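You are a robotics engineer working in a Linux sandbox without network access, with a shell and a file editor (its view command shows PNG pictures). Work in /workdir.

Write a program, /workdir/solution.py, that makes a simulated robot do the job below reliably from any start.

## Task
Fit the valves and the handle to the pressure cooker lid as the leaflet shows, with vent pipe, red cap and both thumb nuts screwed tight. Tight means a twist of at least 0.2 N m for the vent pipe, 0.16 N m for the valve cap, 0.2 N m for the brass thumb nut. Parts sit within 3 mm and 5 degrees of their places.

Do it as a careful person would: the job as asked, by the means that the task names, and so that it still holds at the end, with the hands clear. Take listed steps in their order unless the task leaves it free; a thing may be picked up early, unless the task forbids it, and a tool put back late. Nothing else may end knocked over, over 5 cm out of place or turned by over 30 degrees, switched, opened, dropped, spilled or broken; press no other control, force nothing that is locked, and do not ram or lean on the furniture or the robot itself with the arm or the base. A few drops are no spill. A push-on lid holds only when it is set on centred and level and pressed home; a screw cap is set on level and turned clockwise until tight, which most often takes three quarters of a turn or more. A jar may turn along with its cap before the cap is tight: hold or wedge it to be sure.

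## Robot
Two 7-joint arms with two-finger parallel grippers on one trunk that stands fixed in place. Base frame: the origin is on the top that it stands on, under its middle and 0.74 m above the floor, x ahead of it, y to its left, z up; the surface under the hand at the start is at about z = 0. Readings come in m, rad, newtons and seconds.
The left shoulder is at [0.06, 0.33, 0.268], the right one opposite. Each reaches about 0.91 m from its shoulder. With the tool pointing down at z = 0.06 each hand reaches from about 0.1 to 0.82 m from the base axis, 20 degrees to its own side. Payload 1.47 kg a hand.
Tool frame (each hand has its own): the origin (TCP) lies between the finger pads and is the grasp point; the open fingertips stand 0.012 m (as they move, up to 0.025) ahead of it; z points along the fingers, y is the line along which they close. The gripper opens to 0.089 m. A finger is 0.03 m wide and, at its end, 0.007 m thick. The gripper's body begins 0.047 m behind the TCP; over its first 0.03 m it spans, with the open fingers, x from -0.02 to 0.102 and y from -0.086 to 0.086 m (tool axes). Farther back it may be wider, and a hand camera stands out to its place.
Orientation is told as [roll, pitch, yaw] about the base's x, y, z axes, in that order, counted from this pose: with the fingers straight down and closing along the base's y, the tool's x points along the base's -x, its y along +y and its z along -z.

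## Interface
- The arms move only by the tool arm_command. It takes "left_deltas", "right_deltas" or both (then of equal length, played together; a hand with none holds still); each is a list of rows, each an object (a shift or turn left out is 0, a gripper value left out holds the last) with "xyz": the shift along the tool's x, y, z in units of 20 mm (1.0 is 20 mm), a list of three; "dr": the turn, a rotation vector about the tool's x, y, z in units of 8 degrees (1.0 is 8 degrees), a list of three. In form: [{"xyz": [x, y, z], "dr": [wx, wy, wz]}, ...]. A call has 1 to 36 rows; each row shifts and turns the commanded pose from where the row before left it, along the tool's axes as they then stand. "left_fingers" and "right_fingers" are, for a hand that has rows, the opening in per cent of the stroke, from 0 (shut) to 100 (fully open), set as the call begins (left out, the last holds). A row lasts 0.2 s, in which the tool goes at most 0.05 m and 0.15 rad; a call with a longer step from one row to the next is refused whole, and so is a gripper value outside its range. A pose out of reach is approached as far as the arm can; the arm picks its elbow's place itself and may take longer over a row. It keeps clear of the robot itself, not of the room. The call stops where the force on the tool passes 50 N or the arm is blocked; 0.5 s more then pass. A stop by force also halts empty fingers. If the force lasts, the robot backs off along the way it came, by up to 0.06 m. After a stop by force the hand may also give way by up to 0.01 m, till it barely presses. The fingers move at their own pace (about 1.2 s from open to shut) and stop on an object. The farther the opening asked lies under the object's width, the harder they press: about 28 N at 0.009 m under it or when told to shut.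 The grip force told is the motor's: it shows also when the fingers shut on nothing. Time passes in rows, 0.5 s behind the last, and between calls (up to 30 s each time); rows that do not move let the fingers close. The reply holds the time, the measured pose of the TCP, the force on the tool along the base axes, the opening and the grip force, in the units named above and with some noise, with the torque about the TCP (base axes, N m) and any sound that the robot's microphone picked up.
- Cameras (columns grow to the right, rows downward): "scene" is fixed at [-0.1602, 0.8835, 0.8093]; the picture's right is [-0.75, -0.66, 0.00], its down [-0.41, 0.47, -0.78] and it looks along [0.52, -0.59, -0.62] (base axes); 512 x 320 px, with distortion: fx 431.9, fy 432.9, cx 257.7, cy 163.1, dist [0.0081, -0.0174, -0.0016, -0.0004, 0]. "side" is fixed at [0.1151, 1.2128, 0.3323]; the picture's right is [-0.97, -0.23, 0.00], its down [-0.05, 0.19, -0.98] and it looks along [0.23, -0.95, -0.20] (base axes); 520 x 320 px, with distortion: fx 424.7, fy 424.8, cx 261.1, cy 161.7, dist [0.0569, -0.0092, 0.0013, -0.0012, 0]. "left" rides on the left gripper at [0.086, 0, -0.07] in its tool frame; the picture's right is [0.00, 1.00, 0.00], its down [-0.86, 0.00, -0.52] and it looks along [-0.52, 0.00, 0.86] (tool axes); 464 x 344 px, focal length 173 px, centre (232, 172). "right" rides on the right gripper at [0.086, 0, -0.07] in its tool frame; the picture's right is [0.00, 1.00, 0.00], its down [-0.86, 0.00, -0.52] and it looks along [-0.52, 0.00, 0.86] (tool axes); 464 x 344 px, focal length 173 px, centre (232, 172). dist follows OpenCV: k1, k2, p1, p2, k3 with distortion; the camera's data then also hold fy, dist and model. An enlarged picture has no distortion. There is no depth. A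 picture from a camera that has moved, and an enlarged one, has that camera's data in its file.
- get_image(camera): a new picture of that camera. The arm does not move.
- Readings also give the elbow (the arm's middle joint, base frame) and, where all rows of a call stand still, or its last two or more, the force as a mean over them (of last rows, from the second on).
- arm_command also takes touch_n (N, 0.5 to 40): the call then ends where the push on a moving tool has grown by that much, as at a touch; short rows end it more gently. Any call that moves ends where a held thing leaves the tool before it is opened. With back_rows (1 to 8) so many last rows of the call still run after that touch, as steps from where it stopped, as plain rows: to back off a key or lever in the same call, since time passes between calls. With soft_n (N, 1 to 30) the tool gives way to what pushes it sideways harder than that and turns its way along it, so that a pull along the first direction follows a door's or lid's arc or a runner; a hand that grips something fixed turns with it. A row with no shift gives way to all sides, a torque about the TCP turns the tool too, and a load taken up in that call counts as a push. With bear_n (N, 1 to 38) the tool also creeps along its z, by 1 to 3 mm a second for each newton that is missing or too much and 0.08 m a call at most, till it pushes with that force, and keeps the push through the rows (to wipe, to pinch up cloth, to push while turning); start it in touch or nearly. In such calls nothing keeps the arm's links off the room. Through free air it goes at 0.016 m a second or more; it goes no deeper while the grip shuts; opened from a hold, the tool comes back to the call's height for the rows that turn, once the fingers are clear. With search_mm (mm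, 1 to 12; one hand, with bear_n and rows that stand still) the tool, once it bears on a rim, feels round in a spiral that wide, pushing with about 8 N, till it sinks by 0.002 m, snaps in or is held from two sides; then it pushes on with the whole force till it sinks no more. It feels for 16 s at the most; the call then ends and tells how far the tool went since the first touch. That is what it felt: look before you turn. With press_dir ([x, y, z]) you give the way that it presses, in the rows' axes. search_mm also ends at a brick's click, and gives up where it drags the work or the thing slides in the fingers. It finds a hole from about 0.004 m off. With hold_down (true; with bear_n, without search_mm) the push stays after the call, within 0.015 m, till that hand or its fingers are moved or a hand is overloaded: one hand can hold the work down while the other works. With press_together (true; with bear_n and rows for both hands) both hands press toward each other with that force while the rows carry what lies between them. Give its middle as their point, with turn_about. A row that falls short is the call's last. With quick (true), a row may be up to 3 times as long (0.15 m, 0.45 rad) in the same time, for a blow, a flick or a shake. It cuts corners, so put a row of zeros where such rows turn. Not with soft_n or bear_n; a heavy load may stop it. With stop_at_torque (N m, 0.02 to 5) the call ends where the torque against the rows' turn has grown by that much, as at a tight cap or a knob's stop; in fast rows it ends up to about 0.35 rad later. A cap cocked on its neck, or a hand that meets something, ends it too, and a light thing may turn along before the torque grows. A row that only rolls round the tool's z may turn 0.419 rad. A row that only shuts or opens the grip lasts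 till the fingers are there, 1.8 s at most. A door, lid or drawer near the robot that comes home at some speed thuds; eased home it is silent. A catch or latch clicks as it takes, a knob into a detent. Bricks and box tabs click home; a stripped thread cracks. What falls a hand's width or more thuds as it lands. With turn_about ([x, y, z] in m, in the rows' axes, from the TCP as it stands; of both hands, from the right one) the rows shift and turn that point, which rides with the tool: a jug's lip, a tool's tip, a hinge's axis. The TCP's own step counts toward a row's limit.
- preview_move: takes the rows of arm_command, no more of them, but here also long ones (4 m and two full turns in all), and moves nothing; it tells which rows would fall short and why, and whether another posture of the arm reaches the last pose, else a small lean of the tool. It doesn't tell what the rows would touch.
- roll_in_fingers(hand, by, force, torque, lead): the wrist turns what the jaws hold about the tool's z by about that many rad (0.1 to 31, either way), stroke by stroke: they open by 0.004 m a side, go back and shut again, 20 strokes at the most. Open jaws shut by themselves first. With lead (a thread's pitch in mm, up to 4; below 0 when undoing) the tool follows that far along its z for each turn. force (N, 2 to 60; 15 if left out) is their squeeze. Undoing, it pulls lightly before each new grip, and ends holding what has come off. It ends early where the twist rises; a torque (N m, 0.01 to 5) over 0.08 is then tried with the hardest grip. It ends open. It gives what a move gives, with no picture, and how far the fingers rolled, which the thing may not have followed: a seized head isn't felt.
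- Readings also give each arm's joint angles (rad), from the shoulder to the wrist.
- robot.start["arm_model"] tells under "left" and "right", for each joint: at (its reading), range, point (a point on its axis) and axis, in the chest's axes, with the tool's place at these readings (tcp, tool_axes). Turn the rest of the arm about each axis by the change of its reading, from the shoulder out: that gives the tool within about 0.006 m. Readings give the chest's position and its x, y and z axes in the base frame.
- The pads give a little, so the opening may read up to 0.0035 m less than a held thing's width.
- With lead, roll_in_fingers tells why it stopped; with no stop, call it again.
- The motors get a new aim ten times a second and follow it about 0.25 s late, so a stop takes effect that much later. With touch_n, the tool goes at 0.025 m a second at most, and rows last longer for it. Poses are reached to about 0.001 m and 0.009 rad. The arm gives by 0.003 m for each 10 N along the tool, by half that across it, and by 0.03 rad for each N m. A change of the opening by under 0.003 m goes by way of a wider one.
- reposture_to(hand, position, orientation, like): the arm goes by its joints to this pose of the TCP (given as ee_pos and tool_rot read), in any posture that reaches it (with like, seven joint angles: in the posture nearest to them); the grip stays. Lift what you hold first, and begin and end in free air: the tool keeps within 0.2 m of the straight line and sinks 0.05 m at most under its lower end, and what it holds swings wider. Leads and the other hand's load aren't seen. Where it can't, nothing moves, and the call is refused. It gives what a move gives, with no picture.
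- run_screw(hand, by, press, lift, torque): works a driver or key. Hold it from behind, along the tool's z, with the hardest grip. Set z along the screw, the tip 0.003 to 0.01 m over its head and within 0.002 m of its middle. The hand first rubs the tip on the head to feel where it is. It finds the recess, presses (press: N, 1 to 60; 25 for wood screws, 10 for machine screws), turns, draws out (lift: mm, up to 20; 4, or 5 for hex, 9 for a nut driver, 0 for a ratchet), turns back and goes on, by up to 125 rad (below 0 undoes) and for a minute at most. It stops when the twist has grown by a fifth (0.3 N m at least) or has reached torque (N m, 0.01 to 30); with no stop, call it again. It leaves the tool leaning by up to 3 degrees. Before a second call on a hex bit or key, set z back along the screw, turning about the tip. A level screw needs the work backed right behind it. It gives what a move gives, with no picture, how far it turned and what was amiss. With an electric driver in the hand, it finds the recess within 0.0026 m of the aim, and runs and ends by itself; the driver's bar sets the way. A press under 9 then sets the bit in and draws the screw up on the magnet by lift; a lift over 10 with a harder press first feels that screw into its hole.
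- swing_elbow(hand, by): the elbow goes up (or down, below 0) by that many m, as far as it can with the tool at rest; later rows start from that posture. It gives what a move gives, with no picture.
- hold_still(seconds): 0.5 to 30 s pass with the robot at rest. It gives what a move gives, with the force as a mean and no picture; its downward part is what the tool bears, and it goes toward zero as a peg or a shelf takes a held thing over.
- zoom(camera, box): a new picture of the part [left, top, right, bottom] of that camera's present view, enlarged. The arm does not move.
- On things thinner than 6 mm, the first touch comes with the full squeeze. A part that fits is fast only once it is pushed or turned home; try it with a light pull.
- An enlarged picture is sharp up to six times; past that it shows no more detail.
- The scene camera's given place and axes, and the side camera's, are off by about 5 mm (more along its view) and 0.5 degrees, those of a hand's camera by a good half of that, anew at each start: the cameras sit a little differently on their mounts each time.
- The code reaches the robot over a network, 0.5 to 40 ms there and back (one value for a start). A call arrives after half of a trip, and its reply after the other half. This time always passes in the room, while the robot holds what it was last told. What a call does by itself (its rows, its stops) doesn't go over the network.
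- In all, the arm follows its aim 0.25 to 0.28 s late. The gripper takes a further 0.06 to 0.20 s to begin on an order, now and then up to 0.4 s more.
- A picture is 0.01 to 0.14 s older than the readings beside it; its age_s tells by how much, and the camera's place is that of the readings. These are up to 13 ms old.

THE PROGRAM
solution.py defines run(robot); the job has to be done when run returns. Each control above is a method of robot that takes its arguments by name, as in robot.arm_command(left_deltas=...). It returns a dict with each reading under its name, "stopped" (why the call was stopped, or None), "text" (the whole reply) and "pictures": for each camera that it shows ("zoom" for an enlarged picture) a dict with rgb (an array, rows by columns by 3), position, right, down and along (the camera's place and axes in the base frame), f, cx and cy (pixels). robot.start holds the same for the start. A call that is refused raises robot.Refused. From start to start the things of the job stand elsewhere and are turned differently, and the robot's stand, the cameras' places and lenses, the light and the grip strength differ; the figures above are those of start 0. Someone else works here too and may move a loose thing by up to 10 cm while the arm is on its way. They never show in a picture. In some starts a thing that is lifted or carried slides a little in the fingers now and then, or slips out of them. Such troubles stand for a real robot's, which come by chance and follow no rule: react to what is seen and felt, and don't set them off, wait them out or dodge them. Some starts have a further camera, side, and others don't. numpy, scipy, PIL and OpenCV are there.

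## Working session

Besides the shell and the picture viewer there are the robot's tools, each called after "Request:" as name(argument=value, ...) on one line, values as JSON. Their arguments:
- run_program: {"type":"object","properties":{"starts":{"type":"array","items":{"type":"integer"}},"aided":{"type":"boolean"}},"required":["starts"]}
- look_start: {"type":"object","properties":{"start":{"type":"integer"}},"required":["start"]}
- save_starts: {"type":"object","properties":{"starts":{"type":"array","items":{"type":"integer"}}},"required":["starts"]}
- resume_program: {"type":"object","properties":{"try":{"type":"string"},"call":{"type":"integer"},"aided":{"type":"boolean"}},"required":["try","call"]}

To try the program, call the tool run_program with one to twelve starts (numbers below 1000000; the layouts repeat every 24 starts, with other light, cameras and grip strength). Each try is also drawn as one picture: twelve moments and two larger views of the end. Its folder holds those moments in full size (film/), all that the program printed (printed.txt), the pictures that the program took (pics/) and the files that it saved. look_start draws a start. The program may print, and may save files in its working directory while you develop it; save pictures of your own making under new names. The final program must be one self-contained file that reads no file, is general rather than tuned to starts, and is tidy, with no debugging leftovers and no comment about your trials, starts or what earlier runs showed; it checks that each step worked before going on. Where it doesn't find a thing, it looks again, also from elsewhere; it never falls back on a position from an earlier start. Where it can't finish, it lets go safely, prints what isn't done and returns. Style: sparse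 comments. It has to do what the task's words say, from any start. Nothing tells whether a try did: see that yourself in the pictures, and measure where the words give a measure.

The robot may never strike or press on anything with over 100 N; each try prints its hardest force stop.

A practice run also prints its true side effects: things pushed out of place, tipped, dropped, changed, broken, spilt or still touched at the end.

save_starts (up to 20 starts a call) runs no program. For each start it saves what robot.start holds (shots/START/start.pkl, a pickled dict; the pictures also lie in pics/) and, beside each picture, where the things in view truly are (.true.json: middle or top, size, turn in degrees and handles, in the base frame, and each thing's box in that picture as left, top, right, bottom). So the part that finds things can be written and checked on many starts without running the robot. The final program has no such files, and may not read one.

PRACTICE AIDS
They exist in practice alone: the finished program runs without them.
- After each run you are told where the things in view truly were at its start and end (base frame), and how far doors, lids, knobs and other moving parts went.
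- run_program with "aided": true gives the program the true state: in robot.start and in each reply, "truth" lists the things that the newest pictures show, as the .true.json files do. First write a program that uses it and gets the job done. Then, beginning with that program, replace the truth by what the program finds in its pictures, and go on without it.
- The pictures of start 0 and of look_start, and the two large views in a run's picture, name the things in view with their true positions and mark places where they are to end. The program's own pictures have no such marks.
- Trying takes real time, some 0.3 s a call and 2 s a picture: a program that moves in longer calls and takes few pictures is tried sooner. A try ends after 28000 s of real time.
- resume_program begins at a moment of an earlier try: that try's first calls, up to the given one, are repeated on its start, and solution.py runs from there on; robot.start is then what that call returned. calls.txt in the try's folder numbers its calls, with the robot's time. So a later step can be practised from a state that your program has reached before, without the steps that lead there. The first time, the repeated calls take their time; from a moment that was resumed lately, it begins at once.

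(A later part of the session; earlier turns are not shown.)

```bash
cd /workdir; cat src/i_sight.py src/j_find.py
```

```text
# ---------------------------------------------------------------- measuring with a hand's camera

def viewpoints(point, spot, yaws=YAWS):
    """Options that put a point at a given spot of the tool's frame."""
    return [(0, [Pose(point - R @ spot, R)]) for R in (tool_pose(point, yaw).R for yaw in yaws)]


def view_course(arm, point, size, yaw, unlike=()):
    """The way to a slanting view of something of that size, from another side than the given views and if possible
    with the hand at that yaw."""
    spots = np.array([(0.06, 0.07, 0.08), (0.06, -0.07, 0.08), (0, 0, 0.09), (0.06, 0.09, 0.14), (0.06, -0.09, 0.14),
                      (-0.02, 0, 0.15), (-0.06, 0, 0.2)]) + [0, 0, 0.6 * size]
    options = []
    for (rank, spot), by in product(enumerate(spots), np.radians(np.arange(-165, 181, 15))):
        [(_, [pose])] = viewpoints(point, spot, [yaw + by])
        if all(angle_between(pose(HAND_CAMERA.p) - point, view.pose.p - point) > 0.55 for view in unlike):
            options.append((0.3 * rank + 0.5 * abs(by), [pose]))
    return arm.best(options, arm.width)


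def two_views(arms, point, size, yaw):
    """Close pictures of something from two sides, as far as one of the arms can get there."""
    courses = [view_course(arm, point, size, yaw) for arm in arms]
    course, views = min(filter(None, courses), key=lambda c: c.cost, default=None), []
    while course:
        course.arm.travel(course)
        views.append(course.arm.look(point, size + 0.02))
        course = len(views) < 2 and view_course(course.arm, point, size, course.arm.yaw, views)
    return views


def calibration_courses(arm, shape, pose):
    top = pose(UP * shape.height)
    outward = heading(top - arm.chain.shoulder) + np.pi
    courses = []
    for side, spots in [(-1, [(0, 0.08, 0.08), (0, 0, 0.16)]), (0, [(0.08, 0, 0.1), (0, 0, 0.06)]),
                        (1, [(0, 0, 0.06), (0, -0.08, 0.08)])]:
        for spot in spots:
            options = [(abs(d) + 5 * more, viewpoints(top, np.array(spot) + UP * more, [outward + 2 * side + d])[0][1])
                       for d in (0, -0.3, 0.3, -0.6, 0.6) for more in (0, 0.04, 0.08)]
            course = arm.best([(cost, [poses[0].shifted(-0.025 * UP), poses[0]]) for cost, poses in options])
            if course:
                courses.append(course._replace(poses=course.poses[1:], postures=course.postures[1:]))
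    yaws = np.array([heading(course.poses[0].R[:, 0]) for course in courses])
    return courses if len(courses) >= 5 and abs(np.exp(1j * yaws).mean()) < 0.6 else None


def calibrate(arm, courses, shape, pose, height):
    """Finds how the camera sits on the hand from views of one upright thing; returns that thing's pose."""
    shots = []

    def solution(x):
        return Pose(x[:3], turn(x[3:6])), pose.shifted([*x[6:], 0])

    def errors(x):
        mount, mark = solution(x)
        seen = np.array([(told @ mount).inverse()(mark(UP * height)) for told, _ in shots])
        misses = seen[:, :2] / seen[:, 2:] - [ray for _, ray in shots]
        return np.r_[misses.ravel() / 0.0006, x[:3] / (6 * MM), x[3:6] / 0.012]

    for course in courses:
        arm.travel(course)
        view = arm.look(pose(shape.middle), 0.02 + shape.reach)
        seen, support = locate(view, shape, pose, 0.018)
        seen = refine([view], shape, seen, RESTING + [0, 0, 3 * MM, 0, 0, 0], reaches=(3, 2, 2))
        trace("cal", view, (shape, seen), support=support, d=(seen.p - pose.p) * 1000)
        if support > 0.45:
            ray = view.pose.inverse()(seen(UP * height))
            shots.append((view.told, ray[:2] / ray[2]))
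    if len(shots) < 5:
        raise Failed("the mark for the camera is not where it was")
    fit = least_squares(errors, np.zeros(8), x_scale=0.001)
    trace("calibrated", x=fit.x * 1000, miss=fit.fun[:-6])
    if np.abs(fit.fun[:-6]).max() > 4:
        raise Failed("the views of the mark for the camera disagree")
    arm.mount, mark = solution(fit.x)
    arm.calibrated = True
    return mark


def look_at_load(arm):
    return arm.look(arm.pose(arm.load.middle), min(0.1, arm.load.shape.reach + 0.008))


def measure_load(arm, view, slack, axes):
    """How the load sits in the fingers, if it can only have moved in the given ways; and how well that fits."""
    load, view.blind = arm.load, np.zeros_like(view.blind)
    seen = refine([view], load.shape, view.tool @ load.pose, np.array(slack), axes, (16, 12, 8, 5, 3, 2, 2))
    trace("load", view, (load.shape, seen), support=view.support(load.shape, seen), free=str(np.flatnonzero(slack)), d=((view.tool.inverse() @ seen)(load.shape.middle) - load.middle) * 1000, tilt=np.degrees(turn_of(view.tool.R.T @ seen.R @ load.pose.R.T)))
    return view.tool.inverse() @ seen, view.support(load.shape, seen)


def follow_load(arm, view):
    """Brings the load's pose up to date; tells whether it is still held well enough to be fitted."""
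    load = arm.load
    shifted, support = measure_load(arm, view, [3 * MM, 1 * MM, 0, 0, 0, 0], view.tool.R)
    turned, better = measure_load(arm, view, [4 * MM, 0.5 * MM, 4 * MM, 0, 0.2, 0], view.tool.R)
    shift, tilt = np.linalg.norm(shifted.p - load.pose.p), angle_between(turned.axis, load.pose.axis)
    if shift < 0.8 * MM and support > 0.8 * better:
        return support > 0.3
    trace("SLID", shift=shift * 1000, tilt=np.degrees(tilt))
    load.pose = turned
    return better > 0.3 and shift < 4 * MM and tilt < np.radians(6)


# ---------------------------------------------------------------- finding loose things

# colour, the parts that have it, the gap within one spot, and the least and greatest radius of a spot
LOOKS = [("red", {"washer", "cap"}, 0.008, 0, 0.05), ("brass", {"nut", "plunger"}, 0.008, 0, 0.05),
         ("plain", {"handle"}, 0.04, 0.035, 0.2), ("plain", {"vent pipe", "weight"}, 0.008, 0, 0.05)]
COLOUR = {kind: colour for colour, kinds, *_ in LOOKS for kind in kinds}
Spot = namedtuple("Spot", "kinds middle radius")


def grown(mask, radius):
    return cv2.distanceTransform((mask == 0).astype(np.uint8), cv2.DIST_L2, 3) <= radius


def opened(mask, radius):
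    return grown(~grown(mask == 0, radius), radius)


def colours(view, room):
    """Masks of the pixels of each colour, and of the lid."""
    c, lid = chroma(view.rgb), view.silhouette(LID.pieces, room.lid)
    scale = view.f[0] / max(view.pose.p[2], 0.05)
    inner = ~grown(~lid, 0.006 * scale)
    red, yellow = np.moveaxis(c - np.where(inner[..., None], view.grey + 0.1, view.wood), -1, 0)
    plain = c[..., 0] < 0.55 * view.wood[0] + 0.45 * view.grey[0]
    light = view.smooth[..., 1]
    step = max(1, int(0.004 * scale))
    around = cv2.medianBlur(np.clip(light[::step, ::step] * 45, 0, 255).astype(np.uint8), 15) / 45
    shade = cv2.resize(around, tuple(view.size)) - light
    gleam = (view.rgb[..., :2].min(2) > 240) & ~lid
    masks = {"red": (red > 0.25) & (yellow < 0.12), "brass": (yellow > 0.36) | gleam}
    masks["plain"] = np.where(grown(lid, 0.003 * scale), (shade > 0.45) & inner & (red < 0.1) & (yellow < 0.2),
                              plain | (shade > 0.6) & (red < 0) & (yellow < 0.1))
    return masks, lid


class Search:
    """Which parts of the table have been looked over, and what stood out there."""
    CELL = 0.0025

    def __init__(self, room, near, radius):
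        self.room = room
        x, y = np.meshgrid(np.arange(-0.35, 1.05, self.CELL), np.arange(-1.1, 1.1, self.CELL), indexing="ij")
        self.points = np.dstack([x, y, np.full_like(x, 0.012)])
        self.points[np.linalg.norm((self.points - room.lid.p)[..., :2], axis=2) < 0.135, 2] += LID.height
        self.seen = np.zeros(x.shape)
        self.coarse = self.points[::8, ::8].reshape(-1, 3)
        away = np.linalg.norm((self.coarse - near)[:, :2], axis=1)
        self.weight = (0.05 + (away < radius) + np.exp(-away / radius)) * room.on_table(self.coarse)
        self.weight *= LEAFLET.distance(room.leaflet.inverse()(self.coarse)) > 0

    def prospect(self, camera, balls):
        """How much a camera would add to what has been seen of each place."""
        x, y, z = camera.inverse()(self.coarse).T
        ray = self.coarse - camera.p
        distance = np.linalg.norm(ray, axis=1)
        gain = self.weight * np.maximum(0, np.clip(0.45 / distance, 0, 1) ** 2 - 1.3 * self.seen[::8, ::8].ravel())
        gain *= (np.abs(x) < 1.2 * z) & (y > -0.9 * z) & (y < 0.1 * z) & (ray[:, 2] < -0.55 * distance)
        some, centres = gain > 0, balls[:, :3] - camera.p
        along = np.clip(unit(ray[some]) @ centres.T, 0, distance[some, None])
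        gain[some] *= ((centres ** 2).sum(1) - along ** 2 > (balls[:, 3] + 0.01) ** 2).all(1)
        return gain

    def next_course(self, arms):
        """The way to the most telling wide view, or None if little is left to see."""
        rated = []
        for arm in arms:
            balls = np.vstack([MAST[:16], arm.chain.column, arm.other.chain.column, arm.other.balls()[::2]])
            for azimuth in np.radians(np.arange(-120, 121, 20) + 20 * arm.whim()):
                for radius in 0.22, 0.34, 0.46, 0.58:
                    spot = arm.chain.shoulder * [1, 1, 0] + about_z(azimuth) @ [radius, 0, 0.24]
                    for yaw in azimuth + np.radians([60, 100, 140, 180, 220, 260, 300]):
                        pose = tool_pose(spot, yaw)
                        gain = self.prospect(pose @ HAND_CAMERA, balls)
                        rated.append((gain.sum() / (2 + np.linalg.norm(arm.pose.p - spot)), arm, pose, gain))
        for merit, arm, pose, gain in sorted(rated, key=lambda r: -r[0]):
            course = merit > 0.1 and arm.best([(0, [pose])], arm.width)
            if course:
                self.weight[gain > 0] *= 0.4
                return course
        return None

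    def spots(self, view):
        room, cells = self.room, 1 / self.CELL
        ray = self.points - view.pose.p
        distance = np.linalg.norm(ray, axis=2)
        uv = view.pixel(self.points)
        shown = view.shows(uv, 2) & (ray[..., 2] < -0.5 * distance) & (view.depth(self.points) > 0.4 * distance)
        masks, lid = colours(view, room)
        known = view.silhouette(LEAFLET.pieces, room.leaflet)
        for shape, pose in room.on_lid.values():
            known |= view.silhouette(shape.pieces, room.lid @ pose)

        def mapped(mask):
            return (view.sample(mask.astype(np.uint8), uv) > 0) & shown

        lid, known = mapped(lid), grown(mapped(known), 0.006 * cells)
        masks = {colour: mapped(mask) for colour, mask in masks.items()}
        bulky = opened(masks["plain"] | ~shown | lid, 0.026 * cells) & ~lid
        slope = np.hypot(cv2.Sobel(view.smooth, -1, 1, 0), cv2.Sobel(view.smooth, -1, 0, 1)).max(2) / 8
        masks["plain"] &= grown(mapped(slope > 0.13), 0.01 * cells)
        wood = shown & ~lid & ~np.any(list(masks.values()), axis=0)
        free = shown & ~grown(bulky, 0.004 * cells) & ~known & room.on_table(self.points, -0.01)
        self.seen = np.maximum(self.seen, ~grown(~free, 0.008 * cells) * np.clip(0.45 / distance, 0, 1) ** 2)
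        found = []
        for colour, kinds, gap, least, most in LOOKS:
            mask = opened(masks[colour] & free, 1.5) if colour == "plain" else masks[colour] & free
            count, labels = cv2.connectedComponents(grown(mask, gap / 2 * cells).astype(np.uint8))
            for k in range(1, count):
                points = self.points[mask & (labels == k)]
                ring = grown(labels == k, 0.008 * cells) & (labels != k)
                middle = (points.min(0) + points.max(0)) / 2
                radius = np.linalg.norm(points - middle, axis=1).max()
                if len(points) >= 5 and least < radius < most and (wood | lid)[ring].mean() > 0.45:
                    found.append(Spot(kinds, middle, radius))
        return found


def rests(kind):
    """Ways in which a part may lie about."""
    if kind == "handle":
        return [about_z(a) @ turn([roll, 0, 0]) for a in np.radians(np.arange(0, 180, 5))
                for roll in np.radians([0, 90, -90, 180])]
    tilts = {"washer": [30], "nut": [30, 90]}.get(kind, [25, 90])
    turns = [about_z(a) @ about_y(np.radians(tilt)) for tilt in tilts for a in YAWS[::1 if tilt == 90 else 3]]
    return [np.eye(3)] + [about_y(np.pi)] * (kind in ("cap", "plunger", "weight")) + turns


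def rating(view, masks, kind, pose):
    """Counts the edges that the picture bears out, and the part's colour within them but not round them."""
    shape, mask = SHAPES[kind], masks[COLOUR[kind]]
    inside = view.silhouette(shape.pieces, pose)
    scale = view.f[0] / view.depth(pose(shape.middle))
    ring = grown(inside, 1.5 + 4 * MM * scale) & ~grown(inside, 1.5 + 1 * MM * scale) & (view.blind == 0)
    inside &= view.blind == 0
    if not ring.any() or not inside.any() or mask[inside].mean() < 0.2:
        return 0.0
    return view.support(shape, pose) + 0.5 * min(mask[inside].mean(), 0.6) - 0.5 * mask[ring].mean()


def lowered(view, shape, pose, level):
    """The pose that looks the same from the camera and rests at that height."""
    middle = pose(shape.middle)
    return pose.shifted(view.on_level(view.pixel(middle), middle[2] - pose.p[2] + level - shape.lowest(pose.R)) - middle)


def squared(kind, pose):
    """The nearest pose that stands or lies true, if there is one close by."""
    shape, R = SHAPES[kind], pose.R
    if kind in ("washer", "nut") and R[2, 2] < 0:
        R = R @ about_y(np.pi)
    flat = R[:, 1] if kind == "handle" else unit(np.cross(R[:, 2], np.cross(UP, R[:, 2])))
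    for direction in R[:, 2], -R[:, 2], flat, -flat:
        if angle_between(direction, UP) < np.radians(8) and direction.any():
            R = aligning(direction, UP) @ R
            break
    return Pose(pose(shape.middle) - R @ shape.middle, R)


def candidates(view, kind, near, within, level):
    shape = SHAPES[kind]
    guesses = [lowered(view, shape, Pose(near - R @ shape.middle, R), level) for R in rests(kind)]
    upright = [guess for guess in guesses if guess.axis[2] > 0.999]
    return [squared(kind, refine([view], shape, guess, LOOSE, reaches=(5, 3, 2, 2)))
            for guess in slide(view, shape, upright, within, 1) + slide(view, shape, guesses, within, 3)]


def recognise(views, room, kinds, near, within):
    """The part that best explains one or two pictures round a point, and its rating."""
    masks, rated = [colours(view, room)[0] for view in views], []
    for kind, view in product(kinds, views):
        shape = SHAPES[kind]
        for level in room.levels(near, kind):
            for pose in candidates(view, kind, near, within, level):
                rest = lowered(view, shape, pose, level)
                if len(views) > 1:
                    pose = squared(kind, triangulate(views, shape, rest, 0.012))
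                    aloft = pose.p[2] + shape.lowest(pose.R) - room.level(pose(shape.middle))
                    rest = pose if aloft > 4 * MM else pose.shifted(-aloft * UP)
                    pose = pose if aloft > -4 * MM else rest
                merit = np.mean([rating(v, mask, kind, pose) for v, mask in zip(views, masks)])
                rated.append((merit + 0.06 * (pose.axis[2] > 0.999), Thing(kind, rest)))
    return max(rated, key=lambda r: r[0])


def board_under(view, washer):
    """The parts board, if the washer lies on its rib."""
    top = view.on_level(view.pixel(washer.middle), WASHER_ON_BOARD[2] + washer.shape.middle[2]) - washer.shape.middle
    guesses = [Pose(top - R @ WASHER_ON_BOARD, R) for R in map(about_z, np.radians(np.arange(0, 360, 4)))]
    fits = [refine([view], BOARD, guess, RESTING) for guess in slide(view, BOARD, guesses, 0.012)]
    return max(((view.support(BOARD, fit), Thing("board", fit)) for fit in fits), key=lambda r: r[0])
```

```bash
cd /workdir; cat src/k_scout.py
```

```text
def is_home(step, lid, pose):
    off = lid.inverse()(pose.p) - [*step.spot, LID.height + step.rise]
    return abs(off[2]) < 2.5 * MM and np.hypot(*off[:2]) < 0.01 and angle_between(pose.axis, UP) < np.radians(5)


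class Scout:
    """Keeps what the room knows of the lid and the loose parts up to date."""

    def __init__(self, room, arms):
        self.room, self.arms = room, arms

    def cheapest(self, options):
        courses = [arm.best(options, arm.width) for arm in self.arms]
        return min(filter(None, courses), key=lambda c: c.cost, default=None)

    def get_bearings(self, pictures):
        room = self.room
        room.map.add(View(pictures["scene"]))
        for twist in 0, 1.5, -3:
            for arm in self.arms:
                if twist:
                    arm.move(Pose(arm.pose.p, about_z(twist) @ arm.pose.R))
                view = arm.look() if twist else arm.view_of(pictures[arm.side])
                room.map.add(view)
                room.views.append(view)
            if room.read_map():
                return
        raise Failed("the lid and the leaflet can't be made out")

    def find_lid(self):
        room = self.room
        fittings = Assembly(list(room.on_lid.values()))
        for spot in (-0.03, 0, 0.22), (0.06, 0, 0.26), (-0.06, 0, 0.3), (0.02, 0.06, 0.3):
            course = self.cheapest(viewpoints(room.lid(UP * LID.height), np.array(spot)))
            if not course:
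                continue
            course.arm.travel(course)
            for radius in 0.27, 0.19:
                view = course.arm.look(room.lid(UP * LID.height), radius)
                lid, rim = locate(view, LID, room.lid, 0.12)
                far, room.lid = np.linalg.norm(lid.p - room.lid.p) > 0.02, lid if rim > 0.4 else room.lid
                if not far:
                    break
            guesses = slide(view, fittings, [Pose(lid.p, about_z(a)) for a in np.radians(np.arange(0, 360, 3))], 0.007)
            fits = [refine([view], fittings, guess, RESTING, reaches=(3, 2, 2)) for guess in guesses]
            support, lid = max(((view.support(fittings, fit), fit) for fit in fits), key=lambda r: r[0])
            trace("lid", view, (LID, lid), (fittings, lid), rim=rim, support=support, p=lid.p * 1000, yaw=np.degrees(heading(lid.R[:, 0])))
            if rim > 0.4 and support > 0.35:
                room.lid = lid
                return
        raise Failed("the lid can't be found")

    def mark(self, name):
        """One thing on the lid, in its own frame, with the others as cover; and its pose."""
        return self.among_fittings(*self.room.on_lid[name])

    def among_fittings(self, shape, pose):
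        members = [(s, pose.inverse() @ p) for s, p in self.room.on_lid.values()]
        return Assembly(members + [(shape, Pose())], [(shape, Pose())]), self.room.lid @ pose

    def sight(self, arm, name, view=None):
        shape, pose = self.mark(name)
        view = view or arm.look(pose(shape.middle), 0.035)
        seen, support = locate(view, shape, pose, 0.012)
        trace("mark " + name, view, (shape, seen), support=support, d=(seen.p - pose.p) * 1000)
        if support < 0.4:
            raise Failed(f"the {name} is not where it was")
        return self.room.on_lid[name][1].p, seen.p

    def align_lid(self, *sightings):
        """Sets the lid's pose from one or two pairs of a point on it and where that was seen."""
        lid = self.room.lid
        own, seen = np.moveaxis(sightings, 1, 0)
        believed = lid(own)
        R = about_z(heading(seen[-1] - seen[0]) - heading(believed[-1] - believed[0]))
        self.room.lid = Pose((R @ (lid.p - believed.mean(0)) + seen.mean(0)) * [1, 1, 0], R @ lid.R)
        trace("align", d=(self.room.lid.p - lid.p) * 1000, turn=np.degrees(turn_of(R)[2]), p=self.room.lid.p * 1000, yaw=np.degrees(heading(self.room.lid.R[:, 0])))

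    def calibrate(self, arm):
        """Calibrates a hand's camera on a fitting of the lid, or else on a standing part."""
        room = self.room
        marks = [(room.on_lid[name][0], room.lid @ room.on_lid[name][1], name) for name in ("seat", "stub")]
        marks += [(t.shape, t.pose, None) for t in room.loose if t.kind in ("nut", "cap") and t.pose.axis[2] > 0.999]
        for shape, pose, name in marks:
            courses = not arm.calibrated and calibration_courses(arm, shape, pose)
            if courses:
                seen = calibrate(arm, courses, shape, pose, shape.height)
                if name:
                    self.align_lid((room.on_lid[name][1].p, seen.p))

    def missing(self):
        """The kinds of part that are still to be fitted and whose whereabouts are unknown."""
        known = self.room.loose + [arm.load for arm in self.arms if arm.load]
        wanted = Counter(step.kind for step in STEPS if step.name not in self.room.on_lid)
        return set(wanted - Counter(thing.kind for thing in known))

    def explains(self, spot):
        """Whether a spot is of no further interest."""
        near = [t.shape.distance(t.pose.inverse()(spot.middle)) for t in self.room.loose if t.kind != "board"]
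        return not spot.kinds & self.missing() or min(near, default=1) < 0.008

    def identify(self, arm, spot):
        room, long = self.room, "handle" in spot.kinds
        view = arm.look(spot.middle, 0.15 if long else spot.radius + 0.025)
        within = max(0.02, 0.11 - spot.radius) if long else spot.radius + 0.005
        merit, thing = recognise([view], room, spot.kinds & self.missing(), spot.middle, within)
        trace("identify " + thing.kind, view, (thing.shape, thing.pose), merit=merit, p=thing.middle * 1000, axis=thing.pose.axis)
        if merit > (0.85 if long else 0.95):
            room.loose.append(thing)
            if thing.kind == "washer":
                self.find_board(arm, thing)
        return merit

    def find_board(self, arm, washer):
        room = self.room
        if not any(thing.kind == "board" for thing in room.loose):
            view = arm.look(washer.middle, 0.15)
            support, board = board_under(view, washer)
            trace("board", view, (BOARD, board.pose), support=support, p=board.pose.p * 1000, yaw=np.degrees(heading(board.pose.R[:, 0])))
            if support > 0.62:
                room.loose.append(board)
                washer.pose = board.pose @ Pose(WASHER_ON_BOARD)

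    def search(self, kinds, near, radius, views):
        """Looks the table over until all parts of those kinds are known; then goes closer to what was unclear."""
        search, unclear = Search(self.room, near, radius), []
        for _ in range(views):
            course = kinds & self.missing() and search.next_course(self.arms)
            if not course:
                break
            course.arm.travel(course)
            view = course.arm.look()
            self.room.add_view(view)
            trace("wide", view, side=course.arm.side, p=course.poses[0].p)
            for spot in search.spots(view):
                if not self.explains(spot):
                    unclear.append((self.identify(course.arm, spot), spot))
        for _, spot in sorted(unclear, key=lambda u: -u[0]):
            if spot.kinds & kinds and not self.explains(spot):
                courses = [view_course(arm, spot.middle, spot.radius, arm.yaw) for arm in self.arms]
                course = min(filter(None, courses), key=lambda c: c.cost, default=None)
                if course:
                    course.arm.travel(course)
                    self.identify(course.arm, spot)

    def find(self, kind):
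        """A loose part of that kind, looked for if none is known."""
        room = self.room
        for radius, views in (0.14, 2), (0.3, 4), (0.7, 10), (0, 0):
            known = [thing for thing in room.loose if thing.kind == kind]
            if known:
                return known[0]
            if views and (kind in room.last_seen or radius > 0.5):
                self.search({kind}, room.last_seen.get(kind, room.lid.p), radius, views)
        raise Failed(f"the {kind} can't be found")

    def examine(self, thing, arms, yaw):
        """Looks at a part from close by and corrects its pose."""
        views = two_views(arms, thing.middle, thing.shape.reach + 0.005, yaw)
        if not views:
            return
        merit, seen = recognise(views, self.room, [thing.kind], thing.middle, 0.02)
        trace("examine " + thing.kind, views[0], (seen.shape, seen.pose), merit=merit, d=(seen.middle - thing.middle) * 1000, axis=seen.pose.axis, views=len(views))
        trace("examine", views[-1], (seen.shape, seen.pose))
        if merit < 0.8:
            self.room.forget(thing)
            raise Failed(f"the {thing.kind} is not where it was")
        thing.pose = seen.pose

    def inspect(self, step, believed, arms, yaw):
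        """Sees from two sides where a part that was left on its fitting has come to be; None if it isn't there."""
        shape, _ = self.among_fittings(SHAPES[step.kind], self.room.lid.inverse() @ believed)
        views = two_views(arms, believed(shape.middle), SHAPES[step.kind].reach, yaw)
        if len(views) < 2:
            raise Failed(f"no good view of the {step.name}")
        rated = []
        for lift in np.arange(0, step.meets - step.rise + 2 * MM, 3 * MM):
            guess = believed.shifted(UP * lift)
            for start in [guess] + [locate(view, shape, guess, 4 * MM)[0] for view in views]:
                fit = refine(views, shape, start, LOOSE)
                merit = np.mean([view.support(shape, fit) for view in views])
                rated.append((merit + 0.08 * is_home(step, self.room.lid, fit), fit))
        merit, seen = max(rated, key=lambda r: r[0])
        trace("inspect", views[0], (shape, seen), merit=merit, p=(self.room.lid.inverse()(seen.p) - [*step.spot, LID.height]) * 1000, tilt=np.degrees(angle_between(seen.axis, UP)), other=max([m for m, f in rated if abs(f.p[2] - seen.p[2]) > 2.5 * MM], default=0))
        trace("inspect", views[1], (shape, seen))
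        return seen if merit > 0.45 else None
```

```bash
cd /workdir; cat src/l_job.py; cat hooks.py; cat x4.py
```

```text
# ---------------------------------------------------------------- the job

class Job:
    def __init__(self, robot):
        self.room, readings = Room(), dict(robot.start)
        self.arms = [Arm(robot, side, self.room, readings) for side in ("left", "right")]
        self.arms[0].other, self.arms[1].other = self.arms[::-1]
        self.scout = Scout(self.room, self.arms)
        self.left_on, self.tight = None, False  # a part left on its fitting, in the lid's frame, and not yet approved

    def site(self, step, height=None):
        return self.room.lid @ Pose([*step.spot, LID.height + (step.rise if height is None else height)])

    @staticmethod
    def hold_course(arm, thing, options):
        width = span(held(thing, options[0][1][1]))
        for penalty, spare in (0, 0.016), (1.5, 0.008):
            course = arm.best(options, width + spare, [thing], width - 0.006)
            if course:
                return course._replace(cost=course.cost + penalty)
        return None

    def site_course(self, arm, step, load):
        yaws = (0, np.pi) if step.kind == "handle" else YAWS
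        options = placings(load, self.site(step, step.rise + 0.003), yaws, step.meets - step.rise + 0.027)
        return arm.best(options, span(load) + 0.008, step.marks)

    def direct(self, thing, step):
        """The cheapest hold in which the same arm can bring a part to its place."""
        rated, options = [], stance(thing.pose) == 0 and axial_holds(thing)
        for arm in self.arms:
            course = options and arm.calibrated and self.hold_course(arm, thing, options)
            onward = course and self.site_course(arm, step, held(thing, course.poses[1]))
            if onward:
                rated.append((course.cost + onward.cost + 2 * arm.whim(), course))
        return min(rated, key=lambda r: r[0])[1] if rated else None

    def indirect(self, thing, righting):
        groups = other_holds(thing, self.room.level(thing.middle), righting)
        courses = [self.hold_course(arm, thing, options) for arm in self.arms for options in groups]
        return sorted(filter(None, courses), key=lambda course: course.cost)

    def promising(self, thing, pose, step):
        """Whether a part could be fitted, or turned further up, if it had that pose."""
        true, thing.pose = thing.pose, pose
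        found = self.indirect(thing, True) if stance(pose) else self.direct(thing, step)
        thing.pose = true
        return bool(found)

    def plan(self, thing, step):
        """A way to take a part; and, unless it can go straight to its place, where to put it down first."""
        course = self.direct(thing, step)
        if course:
            return course, None
        usual = Thing(thing.kind, Pose(UP * (GRIPS[thing.kind].tips[0] + fingertip(0.025)), TOOL_DOWN))
        fitters = [arm.chain.shoulder for arm in self.arms if arm.calibrated and self.site_course(arm, step, usual)]
        if not fitters:
            raise Failed(f"the place for the {step.name} is out of reach")
        spots = self.room.free_spots((thing.middle + self.site(step).p) / 2, thing.shape.reach, fitters, [thing])
        for righting in (True, False) if stance(thing.pose) else (False,):
            courses = self.indirect(thing, righting)[:4]
            for spot, course in product(spots, courses):
                load = held(thing, course.poses[1])
                rest = resting(load).shifted(spot)
                for yaws in YAWS[::2, None] if stance(rest) == 1 or thing.kind == "handle" else [YAWS]:
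                    placing = course.arm.best(placings(load, rest, yaws), course.width, [thing])
                    if placing and placing.cost < 1.5:
                        if self.promising(thing, Pose(rest.p, placing.poses[1].R @ load.pose.R), step):
                            return course, (spot, yaws)
        self.room.forget(thing)
        raise Failed(f"no way to take hold of the {thing.kind}")

    def grasp(self, course, thing):
        arm, shape, width = course.arm, thing.shape, course.width
        arm.fingers(min(width, arm.width))
        arm.travel(course)
        arm.fingers(width)
        tips = placed(course.poses[1], finger_balls(round(width, 3)))[:, 2].min()
        rise = max(0, thing.pose(shape.corners)[:, 2].max() - tips) + 0.004
        if arm.move(course.poses[1].shifted(UP * (rise + 0.006)), touch_n=5):
            raise Failed(f"the hand met something above the {thing.kind}")
        view = arm.look(thing.middle, shape.reach + 0.012)
        seen, support = locate(view, shape, thing.pose, 0.006)
        trace("take " + thing.kind, view, (shape, seen), support=support, d=(seen(shape.middle) - thing.middle) * 1000, p=seen(shape.middle) * 1000)
        if support < 0.4:
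            self.room.forget(thing)
            raise Failed(f"the {thing.kind} is not where it was")
        thing.pose, goal = seen, seen @ thing.pose.inverse() @ course.poses[1]
        arm.move(goal.shifted(UP * rise))
        arm.settle(goal.shifted(UP * rise), within=0.8 * MM)
        if arm.move(goal, step=0.004, touch_n=4) and arm.pose.p[2] > goal.p[2] + 1.5 * MM:
            raise Failed(f"the fingers met something beside the {thing.kind}")
        arm.settle(goal, within=0.7 * MM, tries=2)
        arm.fingers(0)
        load = held(thing, goal)
        if abs(arm.width - span(load)) > 0.003:
            arm.fingers(width)
            raise Failed(f"the fingers did not close on the {thing.kind}")
        load.pose.p += arm.pose.inverse()(goal.p) * [1, 0, 1]
        return load

    def take(self, course, thing):
        arm = course.arm
        arm.load = self.grasp(course, thing)
        self.room.loose.remove(thing)
        arm.load.pose, _ = measure_load(arm, look_at_load(arm), [2 * MM, 2 * MM, 0, 0, 0, 0], np.eye(3))
        arm.lift()

    def put_down(self, arm, place=None):
        """Puts what is held on the table, at a planned spot and yaws or else wherever there is room."""
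        load, room = arm.load, self.room
        places = [(spot, YAWS) for spot in room.free_spots(arm.pose.p, load.shape.reach, [arm.chain.shoulder])]
        for spot, yaws in [place] * bool(place) + places:
            course = arm.best(placings(load, resting(load).shifted(spot), yaws), span(load) + 0.016)
            if course:
                break
        else:
            raise Failed(f"no room to put the {load.kind} down")
        arm.travel(course)
        follow_load(arm, look_at_load(arm))
        [(_, (_, goal))] = placings(load, resting(load).shifted(spot), [arm.yaw])
        arm.move(goal.shifted(0.012 * UP), touch_n=4)
        arm.move(goal.shifted(-0.005 * UP), step=0.001, touch_n=2)
        pose, arm.load = arm.pose @ load.pose, None
        room.loose.append(Thing(load.kind, pose.shifted(-UP * (pose.p[2] + load.shape.lowest(pose.R)))))
        arm.fingers(span(load) + 0.016)
        arm.lift()

    def fetch(self, step):
        """Gets a step's part into a hand that can fit it, by way of the table if it must be turned or handed over."""
        for _ in range(5):
            thing = self.scout.find(step.kind)
            course = self.direct(thing, step)
            self.scout.examine(thing, [course.arm] if course else self.arms, yaw_of(course.poses[1]) if course else 0)
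            course, place = self.plan(thing, step)
            trace("plan", side=course.arm.side, cost=course.cost, place=place[0] if place else "direct")
            self.take(course, thing)
            if not place:
                return course.arm
            self.put_down(course.arm, place)
        raise Failed(f"the {step.kind} can't be brought into a good hold")

    def aim(self, arm, step):
        """Looks at the load and its place; returns the tool's pose with the load home."""
        load, scout = arm.load, self.scout
        if len(step.marks) > 1:
            scout.align_lid(*[scout.sight(arm, name) for name in step.marks])
            view = look_at_load(arm)
        else:
            view = arm.look((arm.pose(load.middle) + self.site(step, step.meets).p) / 2, 0.038)
            scout.align_lid(scout.sight(arm, step.marks[0], view))
        if not follow_load(arm, view):
            raise Failed(f"the {step.kind} has slid in the fingers")
        site, now = self.site(step), arm.pose @ load.pose
        R = aligning(now.axis, UP) @ now.R
        if step.kind == "handle":
            R = site.R @ about_z(np.pi * (site.R[:, 0] @ now.R[:, 0] < 0))
        return Pose(site.p, R) @ load.pose.inverse()

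    def set_on(self, arm, step):
        """Brings the load onto its fitting, far enough for it to stay there."""
        load = arm.load
        course = self.site_course(arm, step, load)
        if not course:
            raise Failed(f"the place for the {step.name} is out of reach")
        arm.travel(course)

        def height():
            trace("height", part=(self.site(step, 0).inverse() @ arm.pose @ load.pose).p * 1000)
            return arm.pose(load.pose.p)[2] - LID.height

        for _ in range(4):
            goal = self.aim(arm, step)
            above = goal.shifted(UP * (step.meets - step.rise + 0.0025))
            arm.move(above)
            arm.settle(above, load.pose([[-0.085, 0, 0], [0.085, 0, 0]] if step.kind == "handle" else [0, 0, 0]))
            trace("above", part=(self.site(step, 0).inverse() @ arm.pose @ load.pose).p * 1000)
            arm.move(goal.shifted(-0.002 * UP), step=0.002, touch_n=3)
            if height() > step.sits + 1.5 * MM:
                arm.command([{}], bear_n=6)
            if height() > step.enters:
                arm.command([{}, {}], bear_n=10, search_mm=4)
            view = look_at_load(arm)
            load.pose, _ = measure_load(arm, view, [0, 0.5 * MM, 3 * MM, 0, 0.02, 0], view.tool.R)
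            if height() < step.enters:
                return
            arm.move(goal.shifted(UP * (step.meets - step.rise + 0.03)))
        raise Failed(f"the {step.kind} does not go onto its fitting")

    def tighten(self, arm, step):
        """Turns the part in the fingers until the twist is reached; tells whether it was."""
        lowest = arm.pose.p[2] - (step.sits - step.rise) + 1 * MM
        for _ in range(5):
            reply = arm.call("roll_in_fingers", hand=arm.side, by=31, force=15, torque=TWIST, lead=step.pitch)
            if reply["stopped"]:
                return "torque" in reply["stopped"]
            if arm.pose.p[2] < lowest - 1.5 * MM:
                arm.lift(lowest - arm.pose.p[2])
        return False

    def take_off(self, step, pose):
        """Takes a part that is not home off its fitting again."""
        thing = Thing(step.kind, pose)
        course = self.direct(thing, step)
        if not course:
            raise Failed(f"the {step.name} can't be taken off again")
        arm, load = course.arm, self.grasp(course, thing)
        for _ in range(4 if step.pitch else 0):
            arm.call("roll_in_fingers", hand=arm.side, by=-31, force=30, lead=-step.pitch)
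            if arm.width < span(load) + 0.003:
                break
        if arm.width < span(load) + 0.003:
            arm.load, self.left_on = load, None
        arm.lift()

    def fit(self, step):
        room, arms = self.room, [arm for arm in self.arms if arm.calibrated]
        if not self.left_on:
            arm = self.fetch(step)
            self.set_on(arm, step)
            now, arm.load, self.tight, arms = arm.pose @ arm.load.pose, None, False, [arm]
            self.left_on = room.lid.inverse() @ Pose([*now.p[:2], LID.height + step.rise], now.R)
            self.tight = not step.pitch or self.tighten(arm, step)
            arm.fingers(GRIPS[step.kind].span + 0.013)
            arm.lift()
        for _ in range(2):
            seen = self.scout.inspect(step, room.lid @ self.left_on, arms, arms[0].yaw)
            if seen and is_home(step, room.lid, seen) and self.tight:
                room.on_lid[step.name], self.left_on = (SHAPES[step.kind], room.lid.inverse() @ self.site(step)), None
                return self.scout.align_lid((room.on_lid[step.name][1].p, seen.p))
            self.scout.find_lid()
            self.left_on = room.lid.inverse() @ self.site(step)
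        if seen:
            self.take_off(step, seen)
        else:
            room.last_seen[step.kind], self.left_on = self.site(step).p, None
        raise Failed(f"the {step.name} is not home")

    def withdraw(self):
        """Brings both hands clear of what is on the table, and empties them."""
        for arm in self.arms:
            if self.room.gap_to_things(placed(arm.pose, finger_balls(round(arm.width, 3)))) < 0.04:
                arm.lift()
        for arm in self.arms:
            if arm.load:
                self.put_down(arm)

    def persist(self, action, *arguments, tries=7):
        """Repeats an action until it works, from a fresh look after each setback."""
        failure = None
        for attempt in range(tries):
            for arm in self.arms:
                arm.setbacks = attempt
            try:
                if failure:
                    self.withdraw()
                    self.scout.find_lid()
                return action(*arguments)
            except Failed as setback:
                failure = setback
                trace("SETBACK", why=str(setback))
        raise failure

    def prepare(self):
        for arm in self.arms:
            self.scout.calibrate(arm)
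        self.scout.search(set(SHAPES), self.room.lid.p, 0.48, 7)
        for arm in self.arms:
            self.scout.calibrate(arm)

    def stand_clear(self):
        self.withdraw()
        for arm in self.arms:
            arm.make_way(np.array([[*self.room.lid.p, 0.2]]))


def run(robot):
    job = Job(robot)
    try:
        job.scout.get_bearings(robot.start["pictures"])
        job.persist(job.scout.find_lid, tries=3)
        job.persist(job.prepare)
        for step in STEPS:
            trace("=====", step=step.name)
            job.persist(job.fit, step)
    except Failed as failure:
        left = ", ".join(step.name for step in STEPS if step.name not in job.room.on_lid)
        print(f"Not done: {left} ({failure}).")
    try:
        if job.room.lid:
            job.stand_clear()
    except Failed as failure:
        print(f"The hands are not clear: {failure}.")


# ---- dev hooks
import pickle, time, traceback
DEV = {"n": 0, "shots": 0, "t0": time.time(), "log": open("log.txt", "w"), "truth": None, "calls": open("calls.pkl", "wb")}
np.set_printoptions(suppress=True, precision=2, linewidth=170)


def log(*text):
    print(*text, file=DEV["log"], flush=True)


def note(arm, control, arguments, reply):
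    DEV["n"] += 1
    r, s = arm.readings, arm.side
    pickle.dump((DEV["n"], s, control, {k: v for k, v in arguments.items()}, {k: v for k, v in r.items() if k not in ("pictures", "truth", "text", "arm_model")}), DEV["calls"])
    DEV["calls"].flush()
    if reply.get("truth"):
        DEV["truth"] = reply["truth"]
        now = {t["name"][-8:] + str(sum(u["name"] == t["name"] for u in reply["truth"][:i]) or ""): (np.round(np.array(t["centre"]) * 1000).astype(int).tolist(), t["tilt"]) for i, t in enumerate(reply["truth"])}
        old = DEV.setdefault("old", {})
        changed = {k: v for k, v in now.items() if old.get(k) != v}
        old.update(now)
        if changed:
            log(f"      truth {changed}")
    if control in ("zoom", "get_image"):
        return
    extra = {k: v for k, v in arguments.items() if not k.endswith("deltas") and k not in ("hand", "position", "orientation", "like", "seconds")}
    rest = [l for l in reply["text"].split("\n") if not l.startswith(("left_", "right_", "t:", "chest", "right joints", "left joints"))]
    if control != "hold_still" or rest:
        log(f"   [{DEV['n']}] t={r['t']:.0f} {s[0]} {control[:9]} {extra} p={arm.pose.p*1000} w={arm.width*1000:.1f} F={r[s+'_contact_force']} M={r[s+'_moment']}", *rest)


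def trace(tag, view=None, *items, **values):
    text = " ".join(f"{k}={np.round(v, 2) if not isinstance(v, str) else v}" for k, v in values.items())
    log(f" [{DEV['n']}] {tag} {text}" + (f" real={time.time()-DEV['t0']:.0f}" if tag == "=====" else ""))
    if view is not None:
        im = view.rgb.copy()
        im[view.blind > 0] //= 2
        for shape, pose in items:
            for u in view.outline(shape, pose)[1]:
                if np.abs(u).max() < 3000:
                    cv2.circle(im, tuple((u * 16).round().astype(int)), 10, (0, 255, 255), -1, cv2.LINE_AA, 4)
        cv2.putText(im, f"{DEV['n']} {tag}", (4, 16), 0, 0.55, (255, 255, 0), 1)
        cv2.imwrite(f"fit_{DEV['n']:04d}_{DEV['shots']:03d}.jpg", im[..., ::-1])
        DEV["shots"] += 1


def refused(arm, control, arguments, refusal):
    q = np.array(arguments.get("like", arm.q))
    pose = arm.chain.forward(q)[0]
    log(f" [{DEV['n']}] REFUSED {arm.side} {refusal} from={arm.pose.p*1000} q={arm.q} to={pose.p*1000} q={q} w={arm.width*1000:.0f} other={arm.other.q}",
        f"links={arm.room_for_links(q)*1000:.0f} hand={arm.room_for_hand(pose, arm.width)*1000:.0f} other={ball_gap(arm.balls(q), arm.other.balls())*1000:.0f}")


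plain_run = run


def run(robot):
    try:
        plain_run(robot)
    except Exception:
        log(traceback.format_exc())
        print(traceback.format_exc()[-400:])
    log("real", time.time() - DEV["t0"])


def tr(robot_reply, name):
    return [t for t in robot_reply if t["name"] == name]


def preview(arm, goal, count=36):
    start = arm.pose
    shift, spin = goal.p - start.p, turn_of(start.R.T @ goal.R)
    rows = [{"xyz": ((start.R @ turn(spin * k / count)).T @ shift / count / 0.02).tolist(), "dr": (spin / count / np.radians(8)).tolist()} for k in range(count)]
    return arm.robot.preview_move(**{arm.side + "_deltas": rows})


def probe_margin(job, arm, target, away, z, yaws, far=0.25, near=0.07, lean=0):
    axis = np.cross(UP, away)
    def at(d, yaw):
        return Pose(target + away * d + UP * z, turn(axis * lean) @ about_z(np.radians(yaw)) @ TOOL_DOWN)
    def gaps_at(q, pose):
        hb = placed(pose, hand_balls(0.041))
        both = np.vstack([hb, placed(pose, finger_balls(0.041))])
        links = np.vstack(arm.chain.links(q)[1:])
        gaps = dict(camera=ball_gap(hb[:4], arm.other.chain.column), wrist=ball_gap(hb[4:8], arm.other.chain.column), box=ball_gap(hb[8:10], arm.other.chain.column), knuckle=ball_gap(both[10:], arm.other.chain.column),
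                    other=ball_gap(arm.balls(q), arm.other.balls()), link_col=ball_gap(links, arm.other.chain.column), links=arm.room_for_links(q))
        return gaps, " ".join(f"{k}={v*1000:.0f}" for k, v in gaps.items() if v < 0.06)
    for yaw in yaws:
        a = at(far, yaw)
        course = arm.best([(0, [a])], 0.041)
        if not course:
            log("no course", yaw); continue
        try:
            arm.follow(arm.route(course.postures[0], arm.other.balls()), a)
        except Failed as f:
            log("failed", f); continue
        reply = preview(arm, at(near, yaw))
        import re
        m = re.search(r"\(row (\d+): ([^;]*)", reply["text"])
        d0 = far - (far - near) / 36 * (int(m.group(1)) - 1) if m else near
        q = arm.chain.inverse(at(d0, yaw), arm.q)
        log(f"PREVIEW z={z} yaw={yaw} lean={lean} d={d0:.3f}", m and m.group(2), q is not None and gaps_at(q, at(d0, yaw))[1])
        q = arm.q
        for d in np.arange(min(far - 0.01, d0 + 0.03), d0 - 0.011, -0.005):
            q = arm.chain.inverse(at(d, yaw), q)
            if q is None:
                log("no ik", d); break
            gaps, text = gaps_at(q, at(d, yaw))
            if min(gaps.values()) < 0.002:
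                log(f"   MINE stops at d={d:.3f} {text}"); break
            try:
                arm.follow([q], at(d, yaw))
            except Failed as f:
                log(f"   BOUND d={d:.3f} {text}")
                break
        arm.move(a)


def own_roll(arm, step, by, grip, opened, sweep=2.6):
    sense = np.sign(arm.chain.forward(arm.q)[2][6] @ arm.pose.axis)
    done = 0
    def rows(angle, lead):
        n = int(np.ceil(abs(angle) / 0.41))
        return [{}] + [{"xyz": [0, 0, lead * MM * angle / n / (2 * np.pi) / 0.02], "dr": [0, 0, angle / n / np.radians(8)]} for _ in range(n)]
    while done < by:
        angle = sweep - sense * arm.q[6]
        if angle > 0.3:
            stop = arm.command(rows(angle, step.pitch), **{arm.side + "_fingers": 100 * grip / STROKE}, stop_at_torque=0.12)["stopped"]
            done += angle
            log("   q", arm.q, "done", done, "grip", arm.readings[arm.side + "_finger_force"])
            if stop:
                return stop
        arm.command(rows(-sweep - sense * arm.q[6], 0), **{arm.side + "_fingers": 100 * opened / STROKE}, stop_at_torque=0.12)


def run(robot):
    try:
        probe(robot)
    except Exception:
        log(traceback.format_exc())
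        print(traceback.format_exc()[-400:])
    log("real", time.time() - DEV["t0"])


def probe(robot):
    lid = np.array(tr(robot.start["truth"], "cooker lid")[0]["centre"][:2])
    which = min(LIDS, key=lambda s: np.linalg.norm(lid - LIDS[s]))
    log("start", which)
    job = Job(robot)
    left, right = job.arms
    room = job.room
    job.scout.get_bearings(robot.start["pictures"])
    L, R = left.chain.shoulder * [1, 1, 0], right.chain.shoulder * [1, 1, 0]
    for a in job.arms: a.fingers(0.041)
    mover, parked, target, side = (left, right, R, -1) if which in (9, 2) else (right, left, L, 1)
    for azimuth in {9: [-100, -80, -60], 2: [-40, -50], 5: [60, 45], 22: [100, 80, 60]}[which]:
        q = parked.posture_at(np.radians(azimuth), 0.35, 0.36)
        if parked.room_in_transit(q, mover.balls()) > 0.02:
            parked.follow(parked.route(q, mover.balls()))
            log("parked", azimuth)
            break
    away = unit(np.array([1, -side * 0.8, 0]))
    probe_margin(job, mover, target, away, 0.1, range(0, 360, 45))
    probe_margin(job, mover, target, away, 0.075, [40, 130, 220, 310], lean=0.4)

LIDS = {0: [0.383, 0.199], 1: [0.383, -0.241], 2: [0.388, -0.136], 3: [0.445, -0.174], 4: [0.37, -0.241], 5: [0.346, 0.112], 6: [0.327, -0.139], 7: [0.313, -0.151], 8: [0.401, -0.125], 9: [0.416, -0.148], 10: [0.379, -0.161], 11: [0.383, -0.163], 12: [0.394, -0.17], 13: [0.347, -0.129], 14: [0.405, -0.138], 15: [0.408, -0.182], 16: [0.384, -0.158], 17: [0.321, -0.252], 18: [0.329, -0.166], 19: [0.352, 0.257], 20: [0.281, 0.178], 21: [0.323, -0.117], 22: [0.285, 0.224], 23: [0.357, -0.244]}
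```

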